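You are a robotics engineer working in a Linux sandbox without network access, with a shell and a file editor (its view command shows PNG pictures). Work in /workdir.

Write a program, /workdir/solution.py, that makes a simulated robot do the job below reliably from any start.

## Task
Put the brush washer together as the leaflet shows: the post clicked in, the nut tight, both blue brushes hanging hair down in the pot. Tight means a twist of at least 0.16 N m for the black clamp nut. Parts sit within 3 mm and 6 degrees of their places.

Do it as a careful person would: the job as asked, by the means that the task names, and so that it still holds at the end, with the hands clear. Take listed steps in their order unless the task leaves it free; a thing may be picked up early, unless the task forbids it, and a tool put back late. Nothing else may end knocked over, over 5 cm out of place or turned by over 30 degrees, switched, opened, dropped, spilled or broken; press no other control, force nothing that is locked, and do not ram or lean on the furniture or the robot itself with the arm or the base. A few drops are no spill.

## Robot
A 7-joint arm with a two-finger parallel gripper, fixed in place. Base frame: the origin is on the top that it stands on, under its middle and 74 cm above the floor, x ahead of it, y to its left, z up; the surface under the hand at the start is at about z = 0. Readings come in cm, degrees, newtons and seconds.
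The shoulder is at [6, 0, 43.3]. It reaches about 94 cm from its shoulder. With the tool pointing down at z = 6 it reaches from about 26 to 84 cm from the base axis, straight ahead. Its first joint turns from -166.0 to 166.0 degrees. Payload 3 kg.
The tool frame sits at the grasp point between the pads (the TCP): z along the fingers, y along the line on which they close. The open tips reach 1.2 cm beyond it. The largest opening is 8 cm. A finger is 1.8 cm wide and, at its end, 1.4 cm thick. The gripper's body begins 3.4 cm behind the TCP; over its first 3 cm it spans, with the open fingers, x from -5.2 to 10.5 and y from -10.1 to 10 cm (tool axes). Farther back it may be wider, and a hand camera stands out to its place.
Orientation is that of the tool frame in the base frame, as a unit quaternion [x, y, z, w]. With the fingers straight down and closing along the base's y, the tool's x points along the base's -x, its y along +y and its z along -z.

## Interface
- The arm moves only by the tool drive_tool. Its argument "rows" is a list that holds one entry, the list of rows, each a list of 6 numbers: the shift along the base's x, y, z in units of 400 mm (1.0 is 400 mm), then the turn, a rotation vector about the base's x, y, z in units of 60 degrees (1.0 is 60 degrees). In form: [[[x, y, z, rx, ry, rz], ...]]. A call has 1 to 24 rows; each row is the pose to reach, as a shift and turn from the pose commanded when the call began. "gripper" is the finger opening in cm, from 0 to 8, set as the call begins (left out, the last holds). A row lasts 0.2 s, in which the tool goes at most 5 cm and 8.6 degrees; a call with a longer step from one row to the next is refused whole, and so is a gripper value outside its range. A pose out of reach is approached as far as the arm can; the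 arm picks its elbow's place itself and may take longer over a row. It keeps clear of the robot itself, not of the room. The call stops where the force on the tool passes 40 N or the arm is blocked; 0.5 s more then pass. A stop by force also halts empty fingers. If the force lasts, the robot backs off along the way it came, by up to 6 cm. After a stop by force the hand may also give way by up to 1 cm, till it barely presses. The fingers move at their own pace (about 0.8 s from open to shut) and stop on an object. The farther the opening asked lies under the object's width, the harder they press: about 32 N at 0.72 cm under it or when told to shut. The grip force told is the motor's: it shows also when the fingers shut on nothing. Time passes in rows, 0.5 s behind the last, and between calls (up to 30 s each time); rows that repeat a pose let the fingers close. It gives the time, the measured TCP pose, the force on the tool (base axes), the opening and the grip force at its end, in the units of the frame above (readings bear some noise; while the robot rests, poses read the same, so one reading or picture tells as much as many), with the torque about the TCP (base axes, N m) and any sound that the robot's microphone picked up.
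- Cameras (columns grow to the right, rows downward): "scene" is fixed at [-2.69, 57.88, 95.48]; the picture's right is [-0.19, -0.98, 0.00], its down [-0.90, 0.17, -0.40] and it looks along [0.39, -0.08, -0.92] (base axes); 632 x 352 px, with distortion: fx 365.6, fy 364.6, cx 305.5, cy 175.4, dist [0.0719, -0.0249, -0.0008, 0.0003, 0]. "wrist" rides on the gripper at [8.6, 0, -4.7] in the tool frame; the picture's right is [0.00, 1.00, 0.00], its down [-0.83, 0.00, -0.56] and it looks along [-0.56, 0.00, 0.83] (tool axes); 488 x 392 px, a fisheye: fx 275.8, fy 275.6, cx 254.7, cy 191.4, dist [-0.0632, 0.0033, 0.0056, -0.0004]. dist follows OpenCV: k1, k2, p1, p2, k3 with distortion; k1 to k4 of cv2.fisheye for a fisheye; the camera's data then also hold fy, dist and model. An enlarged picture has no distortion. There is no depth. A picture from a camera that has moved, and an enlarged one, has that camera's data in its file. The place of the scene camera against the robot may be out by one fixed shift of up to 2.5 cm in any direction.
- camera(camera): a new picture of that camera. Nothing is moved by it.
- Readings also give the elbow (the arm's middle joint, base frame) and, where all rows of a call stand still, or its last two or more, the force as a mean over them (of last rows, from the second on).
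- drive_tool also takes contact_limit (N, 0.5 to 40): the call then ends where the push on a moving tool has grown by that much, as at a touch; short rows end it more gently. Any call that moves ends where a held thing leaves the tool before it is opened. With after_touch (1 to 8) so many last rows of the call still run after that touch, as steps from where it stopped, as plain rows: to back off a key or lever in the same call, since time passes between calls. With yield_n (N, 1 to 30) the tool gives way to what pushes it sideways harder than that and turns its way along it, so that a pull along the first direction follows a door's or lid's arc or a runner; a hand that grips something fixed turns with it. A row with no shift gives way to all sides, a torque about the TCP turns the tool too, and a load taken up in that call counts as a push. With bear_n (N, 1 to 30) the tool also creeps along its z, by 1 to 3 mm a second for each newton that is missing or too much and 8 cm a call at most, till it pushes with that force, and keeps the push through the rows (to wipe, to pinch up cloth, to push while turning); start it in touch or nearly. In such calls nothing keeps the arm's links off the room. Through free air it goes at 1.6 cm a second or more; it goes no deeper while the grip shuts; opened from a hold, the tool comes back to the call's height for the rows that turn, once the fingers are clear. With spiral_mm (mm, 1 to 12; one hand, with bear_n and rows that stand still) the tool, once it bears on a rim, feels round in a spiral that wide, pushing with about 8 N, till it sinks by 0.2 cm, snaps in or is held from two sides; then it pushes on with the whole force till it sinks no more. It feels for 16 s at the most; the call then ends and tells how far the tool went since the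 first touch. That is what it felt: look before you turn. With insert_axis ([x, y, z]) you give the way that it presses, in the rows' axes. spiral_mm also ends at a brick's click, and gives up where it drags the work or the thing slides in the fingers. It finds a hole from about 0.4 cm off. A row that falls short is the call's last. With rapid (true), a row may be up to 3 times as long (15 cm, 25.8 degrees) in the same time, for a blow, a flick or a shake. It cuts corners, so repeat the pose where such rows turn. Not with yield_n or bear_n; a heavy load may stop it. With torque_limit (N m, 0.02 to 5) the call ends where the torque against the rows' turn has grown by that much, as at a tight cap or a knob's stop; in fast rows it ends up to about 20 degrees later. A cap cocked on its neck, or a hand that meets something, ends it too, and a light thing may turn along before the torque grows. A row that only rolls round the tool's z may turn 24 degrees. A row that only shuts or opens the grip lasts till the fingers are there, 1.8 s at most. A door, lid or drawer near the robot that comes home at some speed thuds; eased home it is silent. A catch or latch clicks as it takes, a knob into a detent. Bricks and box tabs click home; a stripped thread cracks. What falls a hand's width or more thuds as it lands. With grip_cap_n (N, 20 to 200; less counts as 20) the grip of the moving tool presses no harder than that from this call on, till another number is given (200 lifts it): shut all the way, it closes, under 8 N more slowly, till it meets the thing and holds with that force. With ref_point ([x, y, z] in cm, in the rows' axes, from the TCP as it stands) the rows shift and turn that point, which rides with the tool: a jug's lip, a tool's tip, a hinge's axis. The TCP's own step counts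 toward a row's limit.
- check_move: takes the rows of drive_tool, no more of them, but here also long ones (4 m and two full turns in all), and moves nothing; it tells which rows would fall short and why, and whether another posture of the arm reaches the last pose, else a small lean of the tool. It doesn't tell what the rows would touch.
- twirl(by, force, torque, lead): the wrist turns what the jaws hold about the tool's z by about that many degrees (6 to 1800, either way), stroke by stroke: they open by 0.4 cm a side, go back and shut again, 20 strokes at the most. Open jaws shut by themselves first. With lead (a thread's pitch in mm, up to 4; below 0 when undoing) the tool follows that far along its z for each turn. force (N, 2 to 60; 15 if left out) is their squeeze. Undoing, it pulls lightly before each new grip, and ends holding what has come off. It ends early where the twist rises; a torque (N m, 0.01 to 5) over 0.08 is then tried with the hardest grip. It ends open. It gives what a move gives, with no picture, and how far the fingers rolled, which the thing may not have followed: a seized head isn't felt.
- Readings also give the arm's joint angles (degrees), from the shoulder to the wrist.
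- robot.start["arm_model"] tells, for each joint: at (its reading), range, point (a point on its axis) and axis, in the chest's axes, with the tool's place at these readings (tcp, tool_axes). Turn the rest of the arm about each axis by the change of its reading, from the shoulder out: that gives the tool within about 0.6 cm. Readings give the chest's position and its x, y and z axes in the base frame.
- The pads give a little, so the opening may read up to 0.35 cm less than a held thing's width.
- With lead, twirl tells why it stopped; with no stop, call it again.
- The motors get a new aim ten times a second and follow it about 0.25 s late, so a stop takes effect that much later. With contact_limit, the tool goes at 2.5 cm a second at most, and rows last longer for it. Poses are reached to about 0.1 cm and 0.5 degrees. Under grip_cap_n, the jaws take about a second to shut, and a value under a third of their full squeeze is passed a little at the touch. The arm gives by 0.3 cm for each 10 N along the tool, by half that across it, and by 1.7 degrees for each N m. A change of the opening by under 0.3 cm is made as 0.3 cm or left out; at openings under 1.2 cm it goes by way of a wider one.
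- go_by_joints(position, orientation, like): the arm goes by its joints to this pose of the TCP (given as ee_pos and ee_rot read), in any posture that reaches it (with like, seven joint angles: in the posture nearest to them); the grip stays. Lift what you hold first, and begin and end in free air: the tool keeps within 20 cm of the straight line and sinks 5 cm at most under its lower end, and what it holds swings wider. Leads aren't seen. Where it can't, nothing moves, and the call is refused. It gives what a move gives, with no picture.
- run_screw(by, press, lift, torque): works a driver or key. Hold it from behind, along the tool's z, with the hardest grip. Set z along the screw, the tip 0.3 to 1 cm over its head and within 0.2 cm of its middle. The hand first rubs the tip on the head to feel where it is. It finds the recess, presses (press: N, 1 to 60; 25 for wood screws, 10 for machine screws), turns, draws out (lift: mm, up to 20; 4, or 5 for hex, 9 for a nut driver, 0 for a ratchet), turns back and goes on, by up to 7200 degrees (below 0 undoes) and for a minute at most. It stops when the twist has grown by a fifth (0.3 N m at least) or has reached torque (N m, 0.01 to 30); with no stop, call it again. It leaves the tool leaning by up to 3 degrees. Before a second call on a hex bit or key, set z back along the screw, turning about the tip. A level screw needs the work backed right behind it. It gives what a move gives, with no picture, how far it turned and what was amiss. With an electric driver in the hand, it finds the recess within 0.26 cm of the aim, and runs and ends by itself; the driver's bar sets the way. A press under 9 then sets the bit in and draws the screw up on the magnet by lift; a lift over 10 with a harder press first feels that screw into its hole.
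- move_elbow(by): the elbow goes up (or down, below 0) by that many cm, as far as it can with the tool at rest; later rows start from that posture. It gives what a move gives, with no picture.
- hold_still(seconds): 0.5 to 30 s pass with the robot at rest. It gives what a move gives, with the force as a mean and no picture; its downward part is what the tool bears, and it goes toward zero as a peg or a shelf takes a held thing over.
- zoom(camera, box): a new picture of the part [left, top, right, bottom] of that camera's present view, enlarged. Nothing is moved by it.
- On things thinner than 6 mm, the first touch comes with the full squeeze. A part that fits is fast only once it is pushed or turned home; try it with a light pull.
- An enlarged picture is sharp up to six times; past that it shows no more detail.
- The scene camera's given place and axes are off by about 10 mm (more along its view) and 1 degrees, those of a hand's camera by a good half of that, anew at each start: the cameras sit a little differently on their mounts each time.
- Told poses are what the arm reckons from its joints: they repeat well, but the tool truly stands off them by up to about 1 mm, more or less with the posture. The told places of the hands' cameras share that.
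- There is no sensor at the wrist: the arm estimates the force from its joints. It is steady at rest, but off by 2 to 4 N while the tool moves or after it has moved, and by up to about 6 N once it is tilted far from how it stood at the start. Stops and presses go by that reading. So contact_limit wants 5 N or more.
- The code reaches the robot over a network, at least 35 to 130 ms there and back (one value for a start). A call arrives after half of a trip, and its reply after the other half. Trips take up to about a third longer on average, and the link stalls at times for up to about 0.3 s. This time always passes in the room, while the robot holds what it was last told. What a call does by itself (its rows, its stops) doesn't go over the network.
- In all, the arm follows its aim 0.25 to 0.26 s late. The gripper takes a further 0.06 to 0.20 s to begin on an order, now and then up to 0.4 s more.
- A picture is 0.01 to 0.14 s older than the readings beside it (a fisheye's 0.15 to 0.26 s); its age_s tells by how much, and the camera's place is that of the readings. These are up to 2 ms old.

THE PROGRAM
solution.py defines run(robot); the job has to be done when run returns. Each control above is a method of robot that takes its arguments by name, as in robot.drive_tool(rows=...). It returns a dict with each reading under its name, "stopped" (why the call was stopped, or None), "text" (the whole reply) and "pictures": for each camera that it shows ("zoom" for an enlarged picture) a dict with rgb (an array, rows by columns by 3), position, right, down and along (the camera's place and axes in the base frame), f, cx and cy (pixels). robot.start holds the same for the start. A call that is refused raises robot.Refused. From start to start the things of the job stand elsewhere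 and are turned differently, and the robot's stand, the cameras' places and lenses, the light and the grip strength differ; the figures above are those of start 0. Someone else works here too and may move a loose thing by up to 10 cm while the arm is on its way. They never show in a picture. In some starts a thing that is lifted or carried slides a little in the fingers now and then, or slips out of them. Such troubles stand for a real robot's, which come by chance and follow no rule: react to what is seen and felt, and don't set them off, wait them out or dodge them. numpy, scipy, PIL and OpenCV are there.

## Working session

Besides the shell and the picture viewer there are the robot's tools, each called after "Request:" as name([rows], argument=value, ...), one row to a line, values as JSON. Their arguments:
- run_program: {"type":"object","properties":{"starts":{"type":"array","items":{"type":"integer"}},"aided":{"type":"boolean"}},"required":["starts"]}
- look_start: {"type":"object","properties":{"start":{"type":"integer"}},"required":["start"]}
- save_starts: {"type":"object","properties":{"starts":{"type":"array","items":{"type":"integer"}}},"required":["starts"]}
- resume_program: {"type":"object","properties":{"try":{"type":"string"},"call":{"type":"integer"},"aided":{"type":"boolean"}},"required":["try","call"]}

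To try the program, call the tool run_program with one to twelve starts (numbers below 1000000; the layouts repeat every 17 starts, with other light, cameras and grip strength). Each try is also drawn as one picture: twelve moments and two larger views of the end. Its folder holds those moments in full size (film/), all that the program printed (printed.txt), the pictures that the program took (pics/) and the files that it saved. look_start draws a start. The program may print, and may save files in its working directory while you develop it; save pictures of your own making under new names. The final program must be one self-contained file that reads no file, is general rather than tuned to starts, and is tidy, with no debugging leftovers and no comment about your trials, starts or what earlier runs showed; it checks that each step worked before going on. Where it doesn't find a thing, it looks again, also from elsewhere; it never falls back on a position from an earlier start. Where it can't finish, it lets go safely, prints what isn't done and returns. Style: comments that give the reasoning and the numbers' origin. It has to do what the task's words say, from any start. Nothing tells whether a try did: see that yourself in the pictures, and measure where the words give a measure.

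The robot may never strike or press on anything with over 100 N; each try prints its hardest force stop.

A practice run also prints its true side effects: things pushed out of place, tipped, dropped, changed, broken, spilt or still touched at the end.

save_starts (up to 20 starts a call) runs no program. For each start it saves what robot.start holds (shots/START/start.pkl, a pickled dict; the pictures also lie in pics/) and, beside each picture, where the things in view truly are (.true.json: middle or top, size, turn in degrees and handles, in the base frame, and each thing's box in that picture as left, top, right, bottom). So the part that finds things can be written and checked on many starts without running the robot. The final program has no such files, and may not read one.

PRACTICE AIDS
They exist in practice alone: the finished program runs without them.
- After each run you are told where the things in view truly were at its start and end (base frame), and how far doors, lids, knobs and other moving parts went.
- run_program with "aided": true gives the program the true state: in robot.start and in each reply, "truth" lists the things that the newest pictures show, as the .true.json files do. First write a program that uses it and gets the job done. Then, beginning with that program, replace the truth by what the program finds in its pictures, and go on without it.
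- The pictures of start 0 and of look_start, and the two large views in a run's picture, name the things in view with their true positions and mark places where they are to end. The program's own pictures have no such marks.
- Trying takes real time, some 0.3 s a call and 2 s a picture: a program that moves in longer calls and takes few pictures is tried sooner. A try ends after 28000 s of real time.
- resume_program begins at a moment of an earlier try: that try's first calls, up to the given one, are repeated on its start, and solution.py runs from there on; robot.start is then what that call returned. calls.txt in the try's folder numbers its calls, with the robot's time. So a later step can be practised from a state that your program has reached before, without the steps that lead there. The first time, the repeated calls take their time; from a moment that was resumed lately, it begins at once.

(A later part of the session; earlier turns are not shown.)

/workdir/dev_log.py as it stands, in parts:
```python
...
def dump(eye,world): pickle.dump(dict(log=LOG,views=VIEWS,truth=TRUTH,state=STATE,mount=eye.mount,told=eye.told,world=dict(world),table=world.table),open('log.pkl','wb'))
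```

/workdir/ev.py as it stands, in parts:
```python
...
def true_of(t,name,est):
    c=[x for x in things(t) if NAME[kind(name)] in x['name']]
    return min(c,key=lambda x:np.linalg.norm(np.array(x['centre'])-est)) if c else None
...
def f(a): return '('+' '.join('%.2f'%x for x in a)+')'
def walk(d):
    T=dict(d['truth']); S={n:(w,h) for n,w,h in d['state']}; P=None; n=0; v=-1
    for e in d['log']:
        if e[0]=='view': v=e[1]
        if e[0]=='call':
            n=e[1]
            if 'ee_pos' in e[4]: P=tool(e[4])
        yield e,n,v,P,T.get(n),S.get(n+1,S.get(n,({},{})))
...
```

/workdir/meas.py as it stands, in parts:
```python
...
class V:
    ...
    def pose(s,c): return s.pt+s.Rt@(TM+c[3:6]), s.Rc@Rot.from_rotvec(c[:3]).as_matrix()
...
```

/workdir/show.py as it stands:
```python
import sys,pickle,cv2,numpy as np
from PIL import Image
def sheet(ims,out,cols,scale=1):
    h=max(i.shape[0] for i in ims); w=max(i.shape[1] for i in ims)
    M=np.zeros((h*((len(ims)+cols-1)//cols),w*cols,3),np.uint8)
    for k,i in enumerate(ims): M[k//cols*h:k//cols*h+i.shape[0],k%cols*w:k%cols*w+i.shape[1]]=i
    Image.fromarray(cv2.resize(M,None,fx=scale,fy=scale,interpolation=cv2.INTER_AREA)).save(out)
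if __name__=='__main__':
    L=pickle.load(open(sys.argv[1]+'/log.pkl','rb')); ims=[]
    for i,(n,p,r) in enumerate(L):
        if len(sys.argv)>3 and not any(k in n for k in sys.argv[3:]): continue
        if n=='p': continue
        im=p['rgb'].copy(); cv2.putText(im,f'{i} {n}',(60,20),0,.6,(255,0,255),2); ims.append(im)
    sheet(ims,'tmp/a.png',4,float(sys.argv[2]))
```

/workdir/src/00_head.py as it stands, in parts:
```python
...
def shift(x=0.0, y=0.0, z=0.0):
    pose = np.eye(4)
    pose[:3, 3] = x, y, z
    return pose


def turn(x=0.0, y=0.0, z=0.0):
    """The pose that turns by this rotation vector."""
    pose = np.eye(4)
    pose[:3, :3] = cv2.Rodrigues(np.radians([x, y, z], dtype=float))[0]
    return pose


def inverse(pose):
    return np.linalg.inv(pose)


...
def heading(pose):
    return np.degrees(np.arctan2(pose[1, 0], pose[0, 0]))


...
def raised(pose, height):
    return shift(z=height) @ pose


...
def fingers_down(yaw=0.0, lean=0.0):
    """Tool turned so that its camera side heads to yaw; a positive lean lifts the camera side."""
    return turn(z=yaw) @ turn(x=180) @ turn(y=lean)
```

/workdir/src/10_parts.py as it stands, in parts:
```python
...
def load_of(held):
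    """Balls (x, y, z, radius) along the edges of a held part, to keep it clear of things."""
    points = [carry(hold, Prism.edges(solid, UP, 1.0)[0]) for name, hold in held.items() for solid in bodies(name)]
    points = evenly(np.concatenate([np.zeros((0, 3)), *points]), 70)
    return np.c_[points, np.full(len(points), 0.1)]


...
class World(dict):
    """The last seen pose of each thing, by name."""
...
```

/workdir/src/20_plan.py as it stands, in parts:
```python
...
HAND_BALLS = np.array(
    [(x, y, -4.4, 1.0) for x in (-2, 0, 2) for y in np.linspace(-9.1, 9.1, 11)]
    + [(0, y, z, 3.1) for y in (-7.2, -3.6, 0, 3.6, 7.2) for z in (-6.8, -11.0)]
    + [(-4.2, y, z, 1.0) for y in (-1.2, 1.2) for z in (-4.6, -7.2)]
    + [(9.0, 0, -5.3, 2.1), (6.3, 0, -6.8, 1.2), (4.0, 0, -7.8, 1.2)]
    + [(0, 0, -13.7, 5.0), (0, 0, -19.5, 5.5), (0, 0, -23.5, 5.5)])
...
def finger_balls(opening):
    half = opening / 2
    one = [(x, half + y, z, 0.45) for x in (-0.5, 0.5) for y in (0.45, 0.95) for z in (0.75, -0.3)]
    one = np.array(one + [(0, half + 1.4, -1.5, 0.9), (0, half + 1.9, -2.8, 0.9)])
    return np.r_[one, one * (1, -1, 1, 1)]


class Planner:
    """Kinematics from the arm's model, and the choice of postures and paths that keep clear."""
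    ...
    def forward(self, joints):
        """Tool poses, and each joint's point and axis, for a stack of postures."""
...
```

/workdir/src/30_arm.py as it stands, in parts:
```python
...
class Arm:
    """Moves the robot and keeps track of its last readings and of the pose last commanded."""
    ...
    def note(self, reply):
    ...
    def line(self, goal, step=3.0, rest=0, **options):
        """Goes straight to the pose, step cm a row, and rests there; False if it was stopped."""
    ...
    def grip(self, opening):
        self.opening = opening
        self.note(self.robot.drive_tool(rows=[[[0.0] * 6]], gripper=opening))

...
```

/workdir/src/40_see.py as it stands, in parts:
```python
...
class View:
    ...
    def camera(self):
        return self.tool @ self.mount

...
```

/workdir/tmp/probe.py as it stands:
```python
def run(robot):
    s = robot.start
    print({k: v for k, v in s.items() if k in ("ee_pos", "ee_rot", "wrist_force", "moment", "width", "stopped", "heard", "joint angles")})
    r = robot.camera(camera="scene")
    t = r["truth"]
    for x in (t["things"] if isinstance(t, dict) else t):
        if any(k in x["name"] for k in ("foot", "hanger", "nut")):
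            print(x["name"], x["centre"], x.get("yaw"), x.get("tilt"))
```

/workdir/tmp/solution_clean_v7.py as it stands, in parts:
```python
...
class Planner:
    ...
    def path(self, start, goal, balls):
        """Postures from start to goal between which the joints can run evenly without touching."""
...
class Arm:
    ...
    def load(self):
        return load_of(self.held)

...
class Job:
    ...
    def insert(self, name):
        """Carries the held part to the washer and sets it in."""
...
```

Request:
resume_program(try="033_start600", call=422, aided=true)

```text
start 600: the program ran to its end; ended at 752 s after 1 calls; force stops 0; side effects: none; picture: runs/039_start600/film.png
truly, at the start (base frame, cm): brush washer foot middle [48.1, 22.4, 0.9], turned -139.0 degrees; steel rinsing pot middle [30.7, 17.1, 3.0], turned 61.0 degrees; rinsing sieve middle [49.5, -10.6, 3.5], turned 56.0 degrees; red brush hanger middle [64.0, 35.6, 0.5], turned -145.0 degrees; blue wash brush middle [35.7, 3.2, 1.6], turned -27.0 degrees; blue wash brush middle [39.9, 1.0, 1.6], turned -27.0 degrees; square washer post middle [39.6, 35.2, 7.3], turned -142.0 degrees; black clamp nut middle [61.5, 15.9, 0.7], turned 106.0 degrees; small peg block middle [39.6, 35.2, 1.0], turned -142.0 degrees; double brush rest middle [37.5, 1.6, 0.8], turned -118.0 degrees; leaflet middle [87.1, 32.8, 13.3], turned -136.0 degrees
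truly, at the end (base frame, cm): brush washer foot middle [48.2, 22.2, 0.9], turned -141.0 degrees; steel rinsing pot middle [46.3, 20.5, 4.0], turned 98.0 degrees; rinsing sieve middle [46.4, 20.6, 4.9], turned 94.0 degrees; red brush hanger middle [49.6, 22.8, 12.3], turned -136.0 degrees; blue wash brush middle [48.2, 18.6, 12.8], turned -103.0 degrees; blue wash brush middle [39.9, 1.0, 1.6], turned -28.0 degrees; square washer post middle [52.5, 25.6, 7.1], turned -141.0 degrees; black clamp nut middle [52.5, 25.6, 13.5], turned 138.0 degrees; double brush rest middle [37.5, 1.6, 0.8], turned -118.0 degrees; small peg block middle [39.6, 35.2, 1.0], turned -142.0 degrees; leaflet middle [87.1, 32.8, 13.3], turned -136.0 degrees
{'stopped': None, 'ee_pos': [53.31, 12.64, 17.34], 'ee_rot': [0.736, -0.339, -0.533, -0.244], 'wrist_force': [1.2, 1.1, -2.4], 'moment': [0.35, 0.06, -0.08], 'width': 2.96, 'joint angles': [-4.8, 45.7, 2.4, 102.1, 42.7, 94.0, -156.0], 'heard': 'thud'}
brush washer foot [48.2, 22.2, 0.9] -141.0 0
red brush hanger [49.6, 22.8, 12.3] -136.0 0
black clamp nut [52.5, 25.6, 13.5] 138.0 0
```

```bash
cd /workdir && cp solution.py tmp/probe.py; cp tmp/solution_clean_v7.py solution.py
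```

```text
(no output)
```

View /workdir/tmp/a.png

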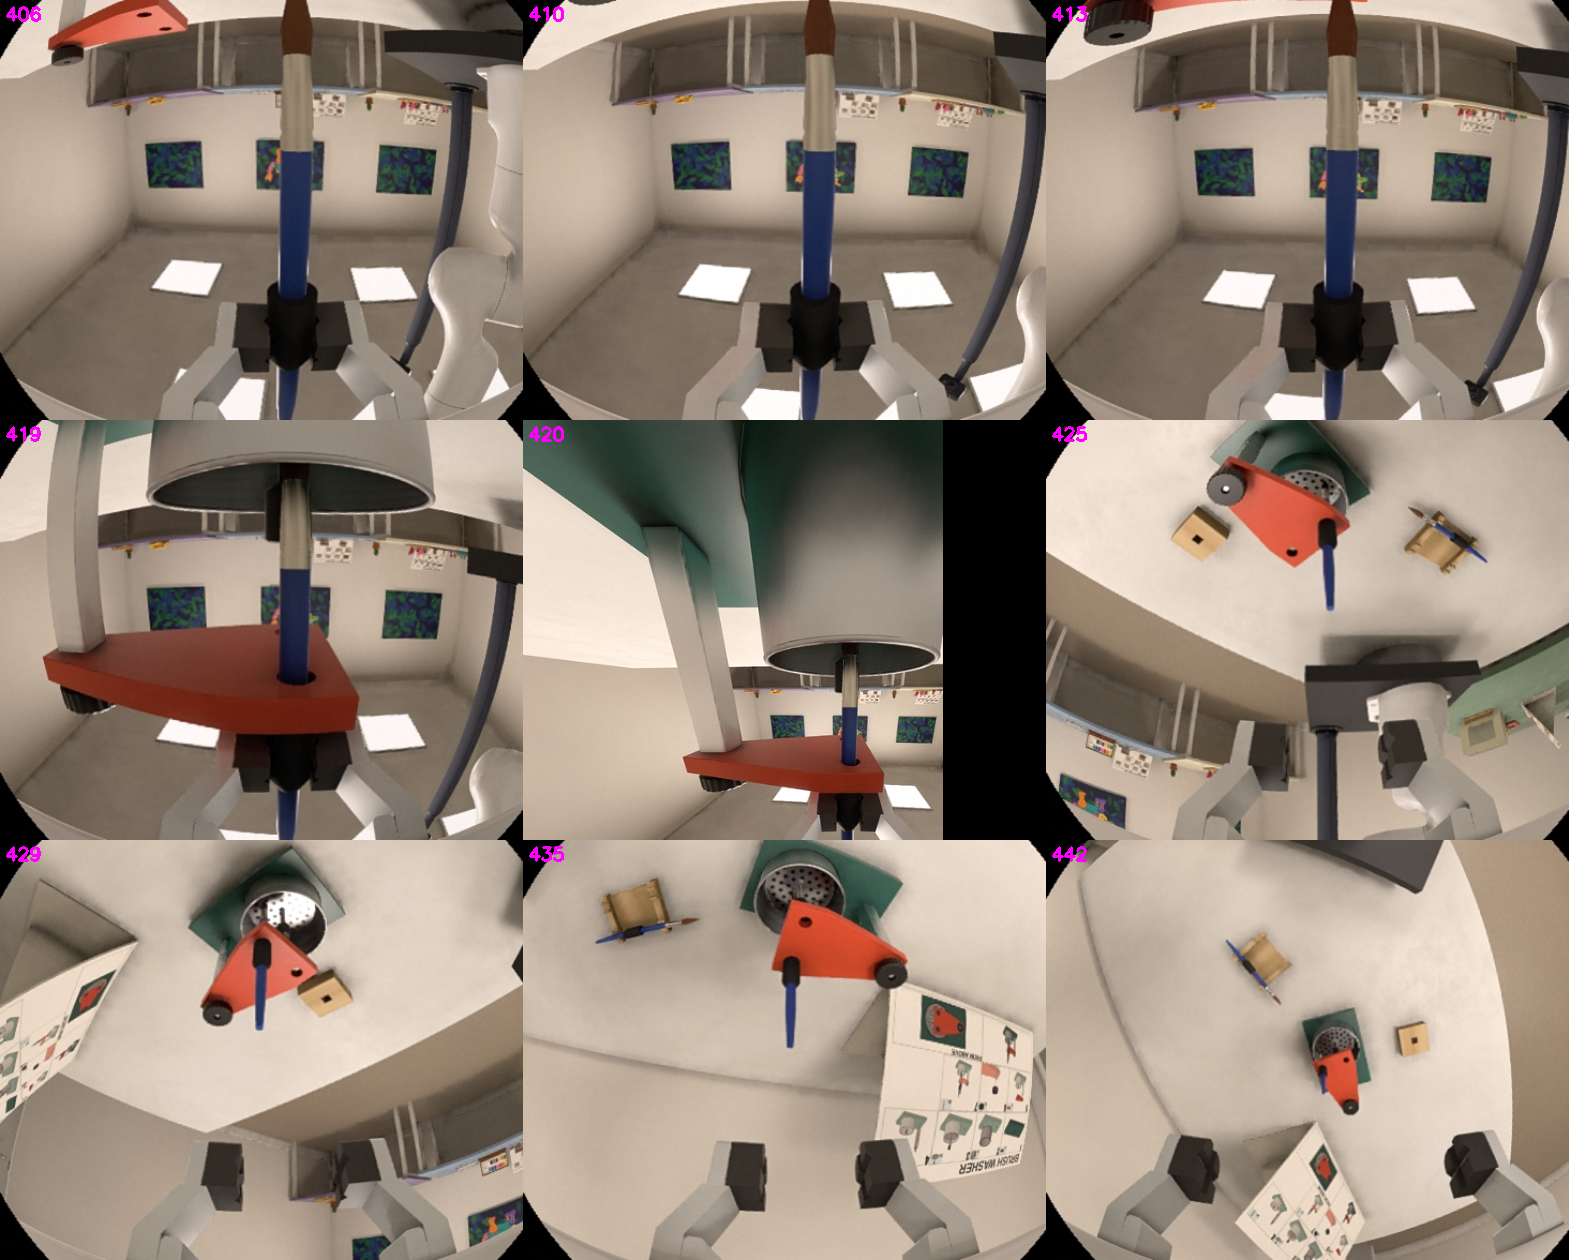

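```bash
cd /workdir && cat > solution.py <<'EOF'
def run(robot):
    s = robot.start
    print(s["text"][:900])
    r = robot.camera(camera="wrist")
    print(r.get("width"))
    r = robot.hold_still(seconds=1)
    print(r["width"], r["gripper_force"], r["ee_pos"])
    r = robot.camera(camera="scene")
    t = r["truth"]
    for x in (t["things"] if isinstance(t, dict) else t):
        if any(k in x["name"] for k in ("foot", "hanger", "nut", "wash brush")):
            print(x["name"], x["centre"], x.get("yaw"), x.get("tilt"))
EOF
```

```text
(no output)
```

Request:
resume_program(try="033_start600", call=421, aided=true)

```text
start 600: the program ran to its end; ended at 752 s after 3 calls; force stops 0; side effects: none; picture: runs/040_start600/film.png
truly, at the start (base frame, cm): brush washer foot middle [48.1, 22.4, 0.9], turned -139.0 degrees; steel rinsing pot middle [30.7, 17.1, 3.0], turned 61.0 degrees; rinsing sieve middle [49.5, -10.6, 3.5], turned 56.0 degrees; red brush hanger middle [64.0, 35.6, 0.5], turned -145.0 degrees; blue wash brush middle [35.7, 3.2, 1.6], turned -27.0 degrees; blue wash brush middle [39.9, 1.0, 1.6], turned -27.0 degrees; square washer post middle [39.6, 35.2, 7.3], turned -142.0 degrees; black clamp nut middle [61.5, 15.9, 0.7], turned 106.0 degrees; small peg block middle [39.6, 35.2, 1.0], turned -142.0 degrees; double brush rest middle [37.5, 1.6, 0.8], turned -118.0 degrees; leaflet middle [87.1, 32.8, 13.3], turned -136.0 degrees
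truly, at the end (base frame, cm): brush washer foot middle [48.2, 22.2, 0.9], turned -141.0 degrees; steel rinsing pot middle [46.3, 20.5, 4.0], turned 98.0 degrees; rinsing sieve middle [46.4, 20.6, 4.9], turned 94.0 degrees; red brush hanger middle [49.6, 22.8, 12.3], turned -136.0 degrees; blue wash brush middle [48.2, 18.6, 12.8], turned -103.0 degrees; blue wash brush middle [39.9, 1.0, 1.6], turned -28.0 degrees; square washer post middle [52.5, 25.6, 7.1], turned -141.0 degrees; black clamp nut middle [52.5, 25.6, 13.5], turned 138.0 degrees; small peg block middle [39.6, 35.2, 1.0], turned -142.0 degrees; double brush rest middle [37.5, 1.6, 0.8], turned -118.0 degrees; leaflet middle [87.1, 32.8, 13.3], turned -136.0 degrees
clock: 749.9
ee_pos: [47.8, 19.09, 14.54]
ee_rot: [0.736, -0.339, -0.533, -0.245]
wrist_force: [1.2, -1.0, -0.3]
mean force: [1.27, -0.99, -0.2]
moment: [0.42, -0.17, -0.04]
width: 2.96
gripper_force: 0.1
joint angles: [0.2, 43.4, 4.8, 112.9, 48.0, 84.6, -159.1]
elbow: [33.68, 0.78, 60.6]
joints allow a turn about the tool's z of: [290.0, -100.0]
chest position: [0.0, -0.01, 43.31]
chest axes: [[1.0, 0.0, 0.0], [0.0, 1.0, 0.0], [0.0, 0.0, 1.0]]
None
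2.96 0.0 [47.8, 19.09, 14.54]
brush washer foot [48.2, 22.2, 0.9] -141.0 0
red brush hanger [49.6, 22.8, 12.3] -136.0 0
blue wash brush [48.2, 18.6, 12.8] -103.0 0
blue wash brush [39.9, 1.0, 1.6] -28.0 90
black clamp nut [52.5, 25.6, 13.5] 138.0 0
```

```bash
cd /workdir && cp tmp/solution_clean_v7.py solution.py; python - <<'EOF'
import sys; sys.path.insert(0,'.')
from ev import *
# in earlier logs: does an opening order ever return before the fingers are there?
n=0
for r in sorted(glob.glob('runs/03[24]_*')+glob.glob('runs/02[67]_*')):
    try: d=pickle.load(open(r+'/log.pkl','rb'))
    except Exception: continue
    w=None;c=None
    for e in d['log']:
        if e[0]=='call' and 'width' in e[4]:
            g=e[3].get('gripper')
            if g:
                n+=1
                if abs(e[4]['width']-g)>.2: print(r,e[1],'from',w,'to',g,'reads',e[4]['width'],'took',round(e[4]['clock']-c,1))
            if 'thud' in str(e[4].get('heard')): print(r,e[1],e[2],'thud',e[4]['stopped'])
            w=e[4]['width'];c=e[4]['clock']
print(n)
EOF
```

```text
runs/026_start203 105 go_by_joints thud the held thing left the tool; the commanded pose is now the measured one
runs/027_start211 55 go_by_joints thud the held thing left the tool; the commanded pose is now the measured one
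runs/032_start503 104 go_by_joints thud the held thing left the tool; the commanded pose is now the measured one
runs/034_start611 103 go_by_joints thud the held thing left the tool; the commanded pose is now the measured one
524
```

```bash
cd /workdir && cat > solution.py <<'EOF'
def run(robot):
    def show():
        t = robot.camera(camera="scene")["truth"]
        print([(x["name"][-6:], x["centre"], x.get("yaw"), x.get("tilt")) for x in (t["things"] if isinstance(t, dict) else t)
               if any(k in x["name"] for k in ("foot", "hanger", "nut", "wash brush")) and x["centre"][1] > 10])
    show()
    r = robot.hold_still(seconds=0.5)
    print(r["width"], r["gripper_force"], r["ee_pos"], r["wrist_force"], r.get("heard"))
    show()
    robot.camera(camera="wrist")
    r = robot.drive_tool(rows=[[[0.0] * 6]], gripper=3.0)
    print(r["width"], r["gripper_force"], r["ee_pos"], r["wrist_force"], r.get("heard"))
    show()
    robot.camera(camera="wrist")
    r = robot.hold_still(seconds=1)
    print(r["width"], r["gripper_force"], r["ee_pos"], r["wrist_force"], r.get("heard"))
    show()
    robot.camera(camera="wrist")
EOF
```

```text
(no output)
```

Request:
resume_program(try="033_start600", call=420, aided=true)

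```text
start 600: the program ran to its end; ended at 753 s after 10 calls; force stops 0; side effects: none; picture: runs/041_start600/film.png
truly, at the start (base frame, cm): brush washer foot middle [48.1, 22.4, 0.9], turned -139.0 degrees; steel rinsing pot middle [30.7, 17.1, 3.0], turned 61.0 degrees; rinsing sieve middle [49.5, -10.6, 3.5], turned 56.0 degrees; red brush hanger middle [64.0, 35.6, 0.5], turned -145.0 degrees; blue wash brush middle [35.7, 3.2, 1.6], turned -27.0 degrees; blue wash brush middle [39.9, 1.0, 1.6], turned -27.0 degrees; square washer post middle [39.6, 35.2, 7.3], turned -142.0 degrees; black clamp nut middle [61.5, 15.9, 0.7], turned 106.0 degrees; small peg block middle [39.6, 35.2, 1.0], turned -142.0 degrees; double brush rest middle [37.5, 1.6, 0.8], turned -118.0 degrees; leaflet middle [87.1, 32.8, 13.3], turned -136.0 degrees
truly, at the end (base frame, cm): brush washer foot middle [48.1, 22.4, 0.9], turned -139.0 degrees; steel rinsing pot middle [46.3, 20.9, 4.0], turned 101.0 degrees; rinsing sieve middle [46.3, 20.9, 4.9], turned 96.0 degrees; red brush hanger middle [49.2, 23.4, 12.3], turned -140.0 degrees; blue wash brush middle [47.5, 19.4, 12.8], turned 154.0 degrees; blue wash brush middle [39.9, 1.0, 1.6], turned -28.0 degrees; square washer post middle [52.3, 26.1, 7.1], turned -139.0 degrees; black clamp nut middle [52.3, 26.1, 13.5], turned 132.0 degrees; small peg block middle [39.6, 35.2, 1.0], turned -142.0 degrees; double brush rest middle [37.5, 1.6, 0.8], turned -118.0 degrees; leaflet middle [87.1, 32.8, 13.3], turned -136.0 degrees
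[('r foot', [48.1, 22.4, 0.9], -139.0, 0), ('hanger', [49.2, 23.4, 12.3], -140.0, 0), (' brush', [47.5, 19.4, 12.8], 130.0, 3), ('mp nut', [52.3, 26.1, 13.5], 132.0, 0)]
1.27 38.9 [47.81, 19.09, 14.54] [1.3, -1.2, 0.2] None
[('r foot', [48.1, 22.4, 0.9], -139.0, 0), ('hanger', [49.2, 23.4, 12.3], -140.0, 0), (' brush', [47.5, 19.4, 12.8], 130.0, 3), ('mp nut', [52.3, 26.1, 13.5], 132.0, 0)]
2.96 0.1 [47.8, 19.09, 14.53] [1.1, -0.9, -0.3] None
[('r foot', [48.1, 22.4, 0.9], -139.0, 0), ('hanger', [49.2, 23.4, 12.3], -140.0, 0), (' brush', [47.5, 19.4, 12.8], 137.0, 2), ('mp nut', [52.3, 26.1, 13.5], 132.0, 0)]
2.96 0.1 [47.8, 19.09, 14.53] [1.1, -1.0, -0.3] None
[('r foot', [48.1, 22.4, 0.9], -139.0, 0), ('hanger', [49.2, 23.4, 12.3], -140.0, 0), (' brush', [47.5, 19.4, 12.8], 154.0, 0), ('mp nut', [52.3, 26.1, 13.5], 132.0, 0)]
```

```bash
cd /workdir && cp solution.py tmp/probe2.py; cp tmp/solution_clean_v7.py solution.py
```

```text
(no output)
```

```bash
cd /workdir && cat > tmp/st.py <<'EOF'
import sys; sys.path.insert(0,'.')
from ev import *
for r in sorted(glob.glob('runs/02[67]_*')+glob.glob('runs/03[24]_*')):
    try: d=pickle.load(open(r+'/log.pkl','rb'))
    except Exception: continue
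    hs=[]; prev=None; out=[]; P0=None; hold=None
    for e,n,v,P,t,(w,h) in walk(d):
        if e[0]=='say' and e[1].startswith(('examine hanger','examine post')) :
            hs.append(e[1].split()[1][0]+' '+e[1].split()[-1][:-1])
        if e[0]=='call' and 'ee_pos' in e[4]:
            if prev and (e[4]['width']<.15 or 'left the tool' in str(e[4]['stopped'])):
                name,hold=list(prev.items())[0]
                later=[true_of(tt,name,P[:3,3]) for m,tt in d['truth'] if n<m<n+15]; later=[x for x in later if x]
                out.append(f"   slip {name} in {e[2]} from {f(P0[:3,3])} to {f(P[:3,3])} -> {later and (later[-1]['centre'],later[-1]['tilt'])}"); prev=None
            else: prev=dict(h)
            P0=P
    w=d['world']
    print(r[5:],hs,'final %.1f'%heading(inverse(w['foot'])@w['hanger']) if 'hanger' in w else '')
    for o in out: print(o)
EOF
python tmp/st.py
```

```text
026_start200 ['p 0.86', 'h -0.09', 'h -0.4'] final -0.4
026_start201 ['p 0.88', 'h 0.1', 'h -0.36'] final -0.4
026_start202 ['p -0.39', 'h -0.26', 'h -1.28'] final -1.3
026_start203 ['p 0.13', 'h -2.14', 'h 0.22', 'h -0.13', 'h 0.09', 'h -0.54'] final -0.5
   slip sieve in go_by_joints from (87.46 23.08 27.73) to (77.84 25.68 21.75) -> ([82.0, 27.7, 3.5], 0)
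   slip hanger in drive_tool from (39.82 29.38 1.48) to (39.72 29.31 6.33) -> ([37.0, 31.8, 0.5], 0)
026_start204 ['p 1.02', 'h -0.16', 'h -0.69'] final -0.7
026_start205 ['p -0.09', 'h -0.24', 'h -0.9'] final -0.9
026_start206 ['p -0.46', 'h -0.22', 'h -0.81'] final -0.8
026_start207 ['p 1.02', 'h -0.01', 'h -0.91'] final -0.9
027_start208 ['p 1.03', 'h -0.26', 'h -0.67'] final -0.7
027_start209 ['p -0.08', 'h 0.16', 'h -0.31'] final -0.3
   slip sieve in go_by_joints from (40.13 -11.83 14.89) to (42.94 -8.21 15.54) -> ([42.0, -12.6, 3.5], 0)
027_start210 ['p -0.42', 'h 0.02', 'h -0.83'] final -0.8
027_start211 ['p -0.37', 'h 0.02', 'h -0.2'] final -0.2
   slip pot in go_by_joints from (57.56 50.01 7.97) to (60.09 51.99 15.65) -> ([63.1, 60.4, 3.0], 0)
027_start212 ['p 0.32', 'h -0.15', 'h -0.79'] final -0.8
027_start213 ['p -1.09', 'h -0.02', 'h -0.36'] final -0.4
027_start214 ['p -0.38', 'h -0.13', 'h -1.17'] final -1.2
027_start215 ['p 1.0', 'p -0.57', 'h -0.04', 'h -0.41'] final -0.4
   slip post in drive_tool from (59.07 34.18 11.26) to (59.08 34.15 15.66) -> ([59.0, 34.0, 7.3], 0)
027_start216 ['p -0.44', 'h 0.11', 'h -0.47'] final -0.5
027_start217 ['p 0.5', 'h 0.04', 'h 0.14'] final 0.1
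027_start222 ['p 0.69', 'h -0.18', 'h -0.7'] final -0.7
032_start500 ['p -0.43', 'h -0.34', 'h -0.84'] final -0.8
   slip sieve in drive_tool from (56.67 18.72 6.07) to (56.62 18.66 9.68) -> ([56.6, 18.9, 3.5], 0)
032_start501 ['p 0.53', 'h -0.22', 'h -0.53'] final -0.5
032_start502 ['p -0.29', 'h 4.11', 'h 0.23', 'h 0.09', 'h 0.07', 'h -0.18', 'h 0.05', 'h 0.14', 'h -0.1', 'h 0.11', 'h -0.08'] final -20.6
032_start503 ['p -0.77', 'h 0.07', 'h -1.21'] final -1.2
   slip sieve in go_by_joints from (43.70 33.95 19.67) to (30.56 43.85 17.93) -> ([44.2, 39.8, 3.5], 0)
032_start504 ['p -0.05', 'h -0.2', 'h -0.9'] final -0.9
032_start505 ['p 0.4', 'h -0.17', 'h -0.36'] final -0.4
   slip pot in drive_tool from (52.51 32.45 7.95) to (52.48 32.43 10.47) -> ([53.7, 35.2, 3.0], 0)
032_start506 ['p 1.46', 'h 0.11', 'h -0.56'] final -0.6
032_start507 ['p 0.11', 'h 0.21', 'h -0.28'] final -0.3
032_start508 ['p -0.11', 'h -0.7', 'h -1.53'] final -1.5
032_start509 ['p -0.06', 'h 0.07', 'h -0.67'] final -0.7
032_start510 ['p 0.86', 'h 0.37', 'h 0.18'] final 0.2
032_start511 ['p 0.29', 'h -0.22', 'h -0.72'] final -0.7
034_start600 ['p 0.07', 'h -0.11', 'h -0.92'] final -0.9
034_start611 [] final -133.6
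   slip sieve in go_by_joints from (87.56 23.03 14.91) to (91.44 23.54 32.17) -> ([109.8, 33.3, 2.2], 117)
```

```bash
cd /workdir && cat > tmp/probe3.py <<'EOF'
def run(robot):
    def show(tag):
        t = robot.camera(camera="scene")["truth"]
        print(tag, [(x["name"][-6:], x["centre"], x.get("yaw"), x.get("tilt")) for x in (t["things"] if isinstance(t, dict) else t)
               if any(k in x["name"] for k in ("foot", "hanger", "nut", "wash brush")) and x["centre"][1] > 10])
    def go(pose):
        r = robot.go_by_joints(position=pose[:3, 3].tolist(), orientation=Rotation.from_matrix(pose[:3, :3]).as_quat().tolist())
        print("go", r["ee_pos"], r["stopped"], r["joint angles"])
    print(list(robot.start))
    arm = Arm(robot, None)
    arm.line(raised(arm.pose, 18))
    tool = shift(52.5, 25.6, 14.4) @ fingers_down(39 + 15)
    go(raised(tool, 18))
    arm.note(robot.hold_still(seconds=0.5)); arm.aim = arm.pose
    arm.grip(5)
    print(arm.line(raised(tool, 3), 2, contact_limit=7), arm.line(tool, 0.4, rest=1, contact_limit=7))
    show("before")
    for i in range(3):
        r = arm.note(robot.twirl(by=30, force=15, torque=0.3, lead=1))
        print(r["stopped"], r["fingers rolled"], r["moment"], heading(arm.pose), r["ee_pos"], r["width"])
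        arm.aim = arm.pose
        arm.grip(5)
        arm.line(tool, 0.5, rest=1)
        show("after")
    arm.line(raised(tool, 15))
    show("end")
EOF
cat src/*.py | grep -v '^ *say(' > solution.py; cat tmp/probe3.py >> solution.py
```

```text
(no output)
```

Request:
resume_program(try="033_start600", call=422, aided=true)

```text
start 600: the program ran to its end; ended at 801 s after 21 calls; force stops 0; side effects: none; picture: runs/042_start600/film.png
truly, at the start (base frame, cm): brush washer foot middle [48.1, 22.4, 0.9], turned -139.0 degrees; steel rinsing pot middle [30.7, 17.1, 3.0], turned 61.0 degrees; rinsing sieve middle [49.5, -10.6, 3.5], turned 56.0 degrees; red brush hanger middle [64.0, 35.6, 0.5], turned -145.0 degrees; blue wash brush middle [35.7, 3.2, 1.6], turned -27.0 degrees; blue wash brush middle [39.9, 1.0, 1.6], turned -27.0 degrees; square washer post middle [39.6, 35.2, 7.3], turned -142.0 degrees; black clamp nut middle [61.5, 15.9, 0.7], turned 106.0 degrees; small peg block middle [39.6, 35.2, 1.0], turned -142.0 degrees; double brush rest middle [37.5, 1.6, 0.8], turned -118.0 degrees; leaflet middle [87.1, 32.8, 13.3], turned -136.0 degrees
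truly, at the end (base frame, cm): brush washer foot middle [48.2, 22.2, 0.9], turned -141.0 degrees; steel rinsing pot middle [46.3, 20.5, 4.0], turned 97.0 degrees; rinsing sieve middle [46.4, 20.6, 4.9], turned 94.0 degrees; red brush hanger middle [49.6, 22.8, 12.3], turned -136.0 degrees; blue wash brush middle [48.2, 18.6, 12.8], turned -103.0 degrees; blue wash brush middle [39.9, 1.0, 1.6], turned -28.0 degrees; square washer post middle [52.5, 25.6, 7.1], turned -141.0 degrees; black clamp nut middle [52.5, 25.6, 13.5], turned 136.0 degrees; small peg block middle [39.6, 35.2, 1.0], turned -142.0 degrees; double brush rest middle [37.5, 1.6, 0.8], turned -118.0 degrees; leaflet middle [87.1, 32.8, 13.3], turned -136.0 degrees
['stopped', 'text', 'clock', 'ee_pos', 'ee_rot', 'wrist_force', 'moment', 'width', 'gripper_force', 'joint angles', 'elbow', "joints allow a turn about the tool's z of", 'chest position', 'chest axes', 'heard', 'truth', 'pictures', 'arm_model']
go [52.51, 25.59, 32.39] None [-40.5, 15.1, 70.5, 128.7, -19.4, 47.7, -191.7]
True True
before [('r foot', [48.2, 22.2, 0.9], -141.0, 0), ('hanger', [49.6, 22.8, 12.3], -136.0, 0), (' brush', [48.2, 18.6, 12.8], -103.0, 0), ('mp nut', [52.5, 25.6, 13.5], 138.0, 0)]
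None 30.0 [0.11, -0.28, -0.24] 23.54111057002252 [52.43, 25.63, 14.36] 4.25
after [('r foot', [48.2, 22.2, 0.9], -141.0, 0), ('hanger', [49.6, 22.8, 12.3], -136.0, 0), (' brush', [48.2, 18.6, 12.8], -103.0, 0), ('mp nut', [52.5, 25.6, 13.5], 137.0, 0)]
None 30.0 [0.11, -0.1, -0.2] 24.12559662405164 [52.5, 25.65, 14.4] 4.25
after [('r foot', [48.2, 22.2, 0.9], -141.0, 0), ('hanger', [49.6, 22.8, 12.3], -136.0, 0), (' brush', [48.2, 18.6, 12.8], -103.0, 0), ('mp nut', [52.5, 25.6, 13.5], 136.0, 0)]
None 30.0 [0.17, -0.13, -0.05] 24.12535317354997 [52.47, 25.63, 14.39] 4.25
after [('r foot', [48.2, 22.2, 0.9], -141.0, 0), ('hanger', [49.6, 22.8, 12.3], -136.0, 0), (' brush', [48.2, 18.6, 12.8], -103.0, 0), ('mp nut', [52.5, 25.6, 13.5], 136.0, 0)]
end [('r foot', [48.2, 22.2, 0.9], -141.0, 0), ('hanger', [49.6, 22.8, 12.3], -136.0, 0), (' brush', [48.2, 18.6, 12.8], -103.0, 0), ('mp nut', [52.5, 25.6, 13.5], 136.0, 0)]
```

```bash
cd /workdir && cp tmp/solution_clean_v7.py solution.py
```

```text
(no output)
```

```bash
cd /workdir && cat > tmp/probe3.py <<'EOF'
def run(robot):
    def show(tag):
        t = robot.camera(camera="scene")["truth"]
        print(tag, [(x["name"][-6:], x["centre"], x.get("yaw"), x.get("tilt")) for x in (t["things"] if isinstance(t, dict) else t)
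               if any(k in x["name"] for k in ("foot", "hanger", "nut", "sieve")) and x["centre"][1] > 10])
    def go(pose):
        r = robot.go_by_joints(position=pose[:3, 3].tolist(), orientation=Rotation.from_matrix(pose[:3, :3]).as_quat().tolist())
    arm = Arm(robot, None)
    arm.line(raised(arm.pose, 18))
    tool = shift(52.5, 25.6, 13.0) @ fingers_down(44)
    go(raised(tool, 18))
    arm.note(robot.hold_still(seconds=0.5)); arm.aim = arm.pose
    arm.grip(6)
    print(arm.line(raised(tool, 3), 2, contact_limit=7), arm.line(tool, 0.4, rest=1, contact_limit=7))
    print(arm.reply["moment"], arm.force)
    arm.grip(0)
    print(arm.width, arm.reply["moment"], arm.force)
    show("gripped")
    for a in (2, 4, 6, 8):
        arm.line(tool @ turn(z=a), rest=2)
        print(a, arm.width, arm.reply["moment"], arm.force, heading(arm.pose))
        show("turned")
    arm.grip(6)
    arm.line(raised(arm.aim, 15))
    show("end")
EOF
cat src/*.py | grep -v '^ *say(' > solution.py; cat tmp/probe3.py >> solution.py
```

```text
(no output)
```

Request:
resume_program(try="033_start600", call=422, aided=true)

```text
start 600: the program ran to its end; ended at 779 s after 19 calls; force stops 0; side effects: none; picture: runs/043_start600/film.png
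truly, at the start (base frame, cm): brush washer foot middle [48.1, 22.4, 0.9], turned -139.0 degrees; steel rinsing pot middle [30.7, 17.1, 3.0], turned 61.0 degrees; rinsing sieve middle [49.5, -10.6, 3.5], turned 56.0 degrees; red brush hanger middle [64.0, 35.6, 0.5], turned -145.0 degrees; blue wash brush middle [35.7, 3.2, 1.6], turned -27.0 degrees; blue wash brush middle [39.9, 1.0, 1.6], turned -27.0 degrees; square washer post middle [39.6, 35.2, 7.3], turned -142.0 degrees; black clamp nut middle [61.5, 15.9, 0.7], turned 106.0 degrees; small peg block middle [39.6, 35.2, 1.0], turned -142.0 degrees; double brush rest middle [37.5, 1.6, 0.8], turned -118.0 degrees; leaflet middle [87.1, 32.8, 13.3], turned -136.0 degrees
truly, at the end (base frame, cm): brush washer foot middle [48.2, 22.2, 0.9], turned -141.0 degrees; steel rinsing pot middle [46.3, 20.5, 4.0], turned 98.0 degrees; rinsing sieve middle [46.4, 20.6, 4.9], turned 94.0 degrees; red brush hanger middle [49.5, 22.9, 12.3], turned -138.0 degrees; blue wash brush middle [47.9, 18.8, 12.8], turned -105.0 degrees; blue wash brush middle [39.9, 1.0, 1.6], turned -28.0 degrees; square washer post middle [52.5, 25.6, 7.1], turned -141.0 degrees; black clamp nut middle [52.5, 25.6, 13.5], turned 137.0 degrees; small peg block middle [39.6, 35.2, 1.0], turned -142.0 degrees; double brush rest middle [37.5, 1.6, 0.8], turned -118.0 degrees; leaflet middle [87.1, 32.8, 13.3], turned -136.0 degrees
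True True
[0.34, 0.02, -0.08] [ 0.9 -0.3  0.8]
3.54 [0.39, -0.01, -0.12] [ 0.51 -0.16  0.72]
gripped [('r foot', [48.2, 22.2, 0.9], -141.0, 0), (' sieve', [46.4, 20.6, 4.9], 94.0, 0), ('hanger', [49.6, 22.8, 12.3], -136.0, 0), ('mp nut', [52.5, 25.6, 13.5], 138.0, 0)]
2 3.52 [0.36, -0.03, 0.17] [ 1.17 -0.68  1.22] 42.09153651202858
turned [('r foot', [48.2, 22.2, 0.9], -141.0, 0), (' sieve', [46.4, 20.6, 4.9], 94.0, 0), ('hanger', [49.6, 22.8, 12.3], -136.0, 0), ('mp nut', [52.5, 25.6, 13.5], 138.0, 0)]
4 3.51 [0.44, -0.06, 0.21] [ 2.45 -1.2   0.54] 40.49509019771687
turned [('r foot', [48.2, 22.2, 0.9], -141.0, 0), (' sieve', [46.4, 20.6, 4.9], 94.0, 0), ('hanger', [49.6, 22.8, 12.3], -137.0, 0), ('mp nut', [52.5, 25.6, 13.5], 138.0, 0)]
6 3.48 [0.35, -0.2, 0.21] [ 2.75 -1.69  0.83] 38.42871354858395
turned [('r foot', [48.2, 22.2, 0.9], -141.0, 0), (' sieve', [46.4, 20.6, 4.9], 94.0, 0), ('hanger', [49.5, 22.9, 12.3], -137.0, 0), ('mp nut', [52.5, 25.6, 13.5], 138.0, 0)]
8 3.48 [0.32, -0.14, 0.29] [6.11 0.14 1.05] 36.6164230101943
turned [('r foot', [48.2, 22.2, 0.9], -141.0, 0), (' sieve', [46.4, 20.6, 4.9], 94.0, 0), ('hanger', [49.5, 22.9, 12.3], -138.0, 0), ('mp nut', [52.5, 25.6, 13.5], 137.0, 0)]
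end [('r foot', [48.2, 22.2, 0.9], -141.0, 0), (' sieve', [46.4, 20.6, 4.9], 94.0, 0), ('hanger', [49.5, 22.9, 12.3], -138.0, 0), ('mp nut', [52.5, 25.6, 13.5], 137.0, 0)]
```

```bash
cd /workdir && cp tmp/solution_clean_v7.py solution.py
```

```text
(no output)
```

```bash
cd /workdir && cat > tmp/carries.py <<'EOF'
# collects the logged travels
import sys; sys.path.insert(0,'.')
from ev import *
C=[]; T=[]
for r in sorted(glob.glob('runs/02[67]_*')+glob.glob('runs/03[24]_*')):
    try: d=pickle.load(open(r+'/log.pkl','rb'))
    except Exception: continue
    cur=None; j=None; c=None
    S={n:(w,h) for n,w,h in d['state']}
    for e in d['log']:
        if e[0]!='call': 
            if cur and e[0]=='say': C.append(cur); cur=None
            continue
        if e[2]=='go_by_joints':
            if cur is None and j is not None: cur=dict(run=r[5:],n=e[1],start=j,world=S[e[1]][0],held=S[e[1]][1],table=d['table'],width=wd,legs=[])
            elif cur: T.append((np.abs(np.radians(e[3]['like'])-j).max(),np.linalg.norm(np.array(e[4]['ee_pos'])-p),e[4]['clock']-c))
            if cur:
                cur['legs'].append(np.radians(e[3]['like']))
                if e[4]['stopped']: cur=None
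        elif cur: C.append(cur); cur=None
        if 'joint angles' in e[4]: j=np.radians(e[4]['joint angles']); wd=e[4]['width']; c=e[4]['clock']; p=np.array(e[4]['ee_pos'])
pickle.dump(C,open('tmp/carries.pkl','wb')); print(len(C),sum(bool(c['held']) for c in C))
T=np.array(T)
for lo in np.arange(0,1.6,.15):
    m=(T[:,0]>lo)&(T[:,0]<=lo+.15)
    if m.any(): print('%.2f rad n=%d  %.1f cm  %.2f s'%(lo,m.sum(),T[m,1].mean(),np.median(T[m,2])))
EOF
python tmp/carries.py; cat > tmp/pathtest.py <<'EOF'
import sys,time; sys.path.insert(0,'.')
from dev_v import *
C=pickle.load(open('tmp/carries.pkl','rb')); st=pickle.load(open('shots/0/start.pkl','rb'))
rows=[]; t0=time.time(); fails=0
which=sys.argv[1] if len(sys.argv)>1 else 'held'
for c in [c for c in C if bool(c['held'])==(which=='held')][::1 if which=='held' else 4]:
    w=World(); w.update(c['world']); w.table=c['table']; pl=Planner(st,w); L=load_of(c['held'])
    try: route=pl.path(c['start'],c['legs'][-1],np.r_[HAND_BALLS,finger_balls(c['width']),L])
    except NoWay: fails+=1; print('noway',c['run'],c['n']); continue
    def stat(route):
        J=np.concatenate([np.linspace(a,b,12) for a,b in zip(route,route[1:])]); P,pts,ax=pl.forward(J); p=P[:,:3,3]
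        a,b=p[0,:2],p[-1,:2]; t=np.clip((p[:,:2]-a)@(b-a)/max((b-a)@(b-a),1e-6),0,1)
        side=np.linalg.norm(p[:,:2]-(a+t[:,None]*(b-a)),axis=1).max()
        return p[:,2].max()-max(p[0,2],p[-1,2]),side,np.linalg.norm(np.diff(p,axis=0),axis=1).sum()-np.linalg.norm(p[0]-p[-1]),len(route)-1
    rows.append((list(c['held'] or ['none'])[0].split()[0],stat([c['start']]+c['legs']),stat(route),c['run'],c['n']))
print('time %.2f each, fails %d'%((time.time()-t0)/len(rows),fails))
for k in sorted({r[0] for r in rows}):
    for i,tag in((1,'old'),(2,'new')):
        A=np.array([r[i] for r in rows if r[0]==k]); print(k.ljust(7),tag,len(A),'rise mean %.1f p90 %.1f max %.1f | side mean %.1f p90 %.1f max %.1f | extra %.1f legs %.1f'%(A[:,0].mean(),np.percentile(A[:,0],90),A[:,0].max(),A[:,1].mean(),np.percentile(A[:,1],90),A[:,1].max(),A[:,2].mean(),A[:,3].mean()))
for r in sorted(rows,key=lambda r:-r[2][2])[:6]: print(r[0],np.round(r[1],1),np.round(r[2],1),r[3:])
EOF
python tmp/pathtest.py
```

```text
2044 306
0.00 rad n=74  5.9 cm  1.00 s
0.15 rad n=53  9.1 cm  1.20 s
0.30 rad n=103  14.2 cm  1.40 s
0.45 rad n=299  14.6 cm  1.60 s
0.60 rad n=312  13.1 cm  1.70 s
0.75 rad n=108  13.2 cm  1.90 s
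0.90 rad n=138  7.5 cm  2.10 s
1.05 rad n=253  5.2 cm  2.30 s
1.20 rad n=148  6.6 cm  2.50 s
1.35 rad n=97  8.4 cm  2.70 s
1.50 rad n=80  6.9 cm  2.90 s
time 0.11 each, fails 0
brush   old 127 rise mean 4.0 p90 14.1 max 38.4 | side mean 5.1 p90 14.7 max 23.9 | extra 11.8 legs 2.6
brush   new 127 rise mean 3.7 p90 16.5 max 30.9 | side mean 5.7 p90 15.3 max 26.7 | extra 12.5 legs 1.9
hanger  old 47 rise mean 2.1 p90 6.9 max 14.6 | side mean 3.7 p90 8.7 max 18.5 | extra 7.2 legs 2.1
hanger  new 47 rise mean 1.7 p90 4.2 max 19.8 | side mean 4.7 p90 10.2 max 24.4 | extra 6.0 legs 1.5
nut     old 34 rise mean 1.4 p90 6.4 max 14.0 | side mean 3.9 p90 6.5 max 16.4 | extra 9.0 legs 2.5
nut     new 34 rise mean 0.7 p90 1.6 max 9.4 | side mean 4.3 p90 8.5 max 15.7 | extra 7.7 legs 1.9
post    old 32 rise mean 8.2 p90 13.2 max 19.6 | side mean 6.4 p90 16.8 max 20.0 | extra 16.5 legs 2.2
post    new 32 rise mean 7.3 p90 13.0 max 20.4 | side mean 4.4 p90 6.8 max 25.3 | extra 11.7 legs 2.2
pot     old 33 rise mean 4.2 p90 5.6 max 12.2 | side mean 3.4 p90 3.9 max 20.6 | extra 6.6 legs 2.2
pot     new 33 rise mean 3.9 p90 5.4 max 7.1 | side mean 4.3 p90 7.3 max 9.6 | extra 6.1 legs 2.0
sieve   old 33 rise mean 5.9 p90 6.8 max 18.5 | side mean 3.9 p90 5.5 max 16.5 | extra 10.9 legs 2.3
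sieve   new 33 rise mean 5.1 p90 6.6 max 11.6 | side mean 3.8 p90 7.0 max 12.8 | extra 7.3 legs 2.0
brush [29.2 14.6 47.4  3. ] [10.3 23.3 61.9  3. ] ('027_start211', 449)
brush [ 0.  10.8 19.3  3. ] [25.1 19.7 58.4  2. ] ('034_start600', 385)
brush [0.7 1.6 5.1 4. ] [24.9 19.1 57.4  2. ] ('027_start209', 520)
brush [17.8 19.5 44.9  4. ] [25.2 16.  55.8  2. ] ('027_start215', 447)
brush [29.8  4.9 38.1  3. ] [16.3 21.  53.   3. ] ('032_start500', 511)
brush [14.9  9.3 26.7  5. ] [25.8 14.8 52.   3. ] ('026_start203', 583)
```

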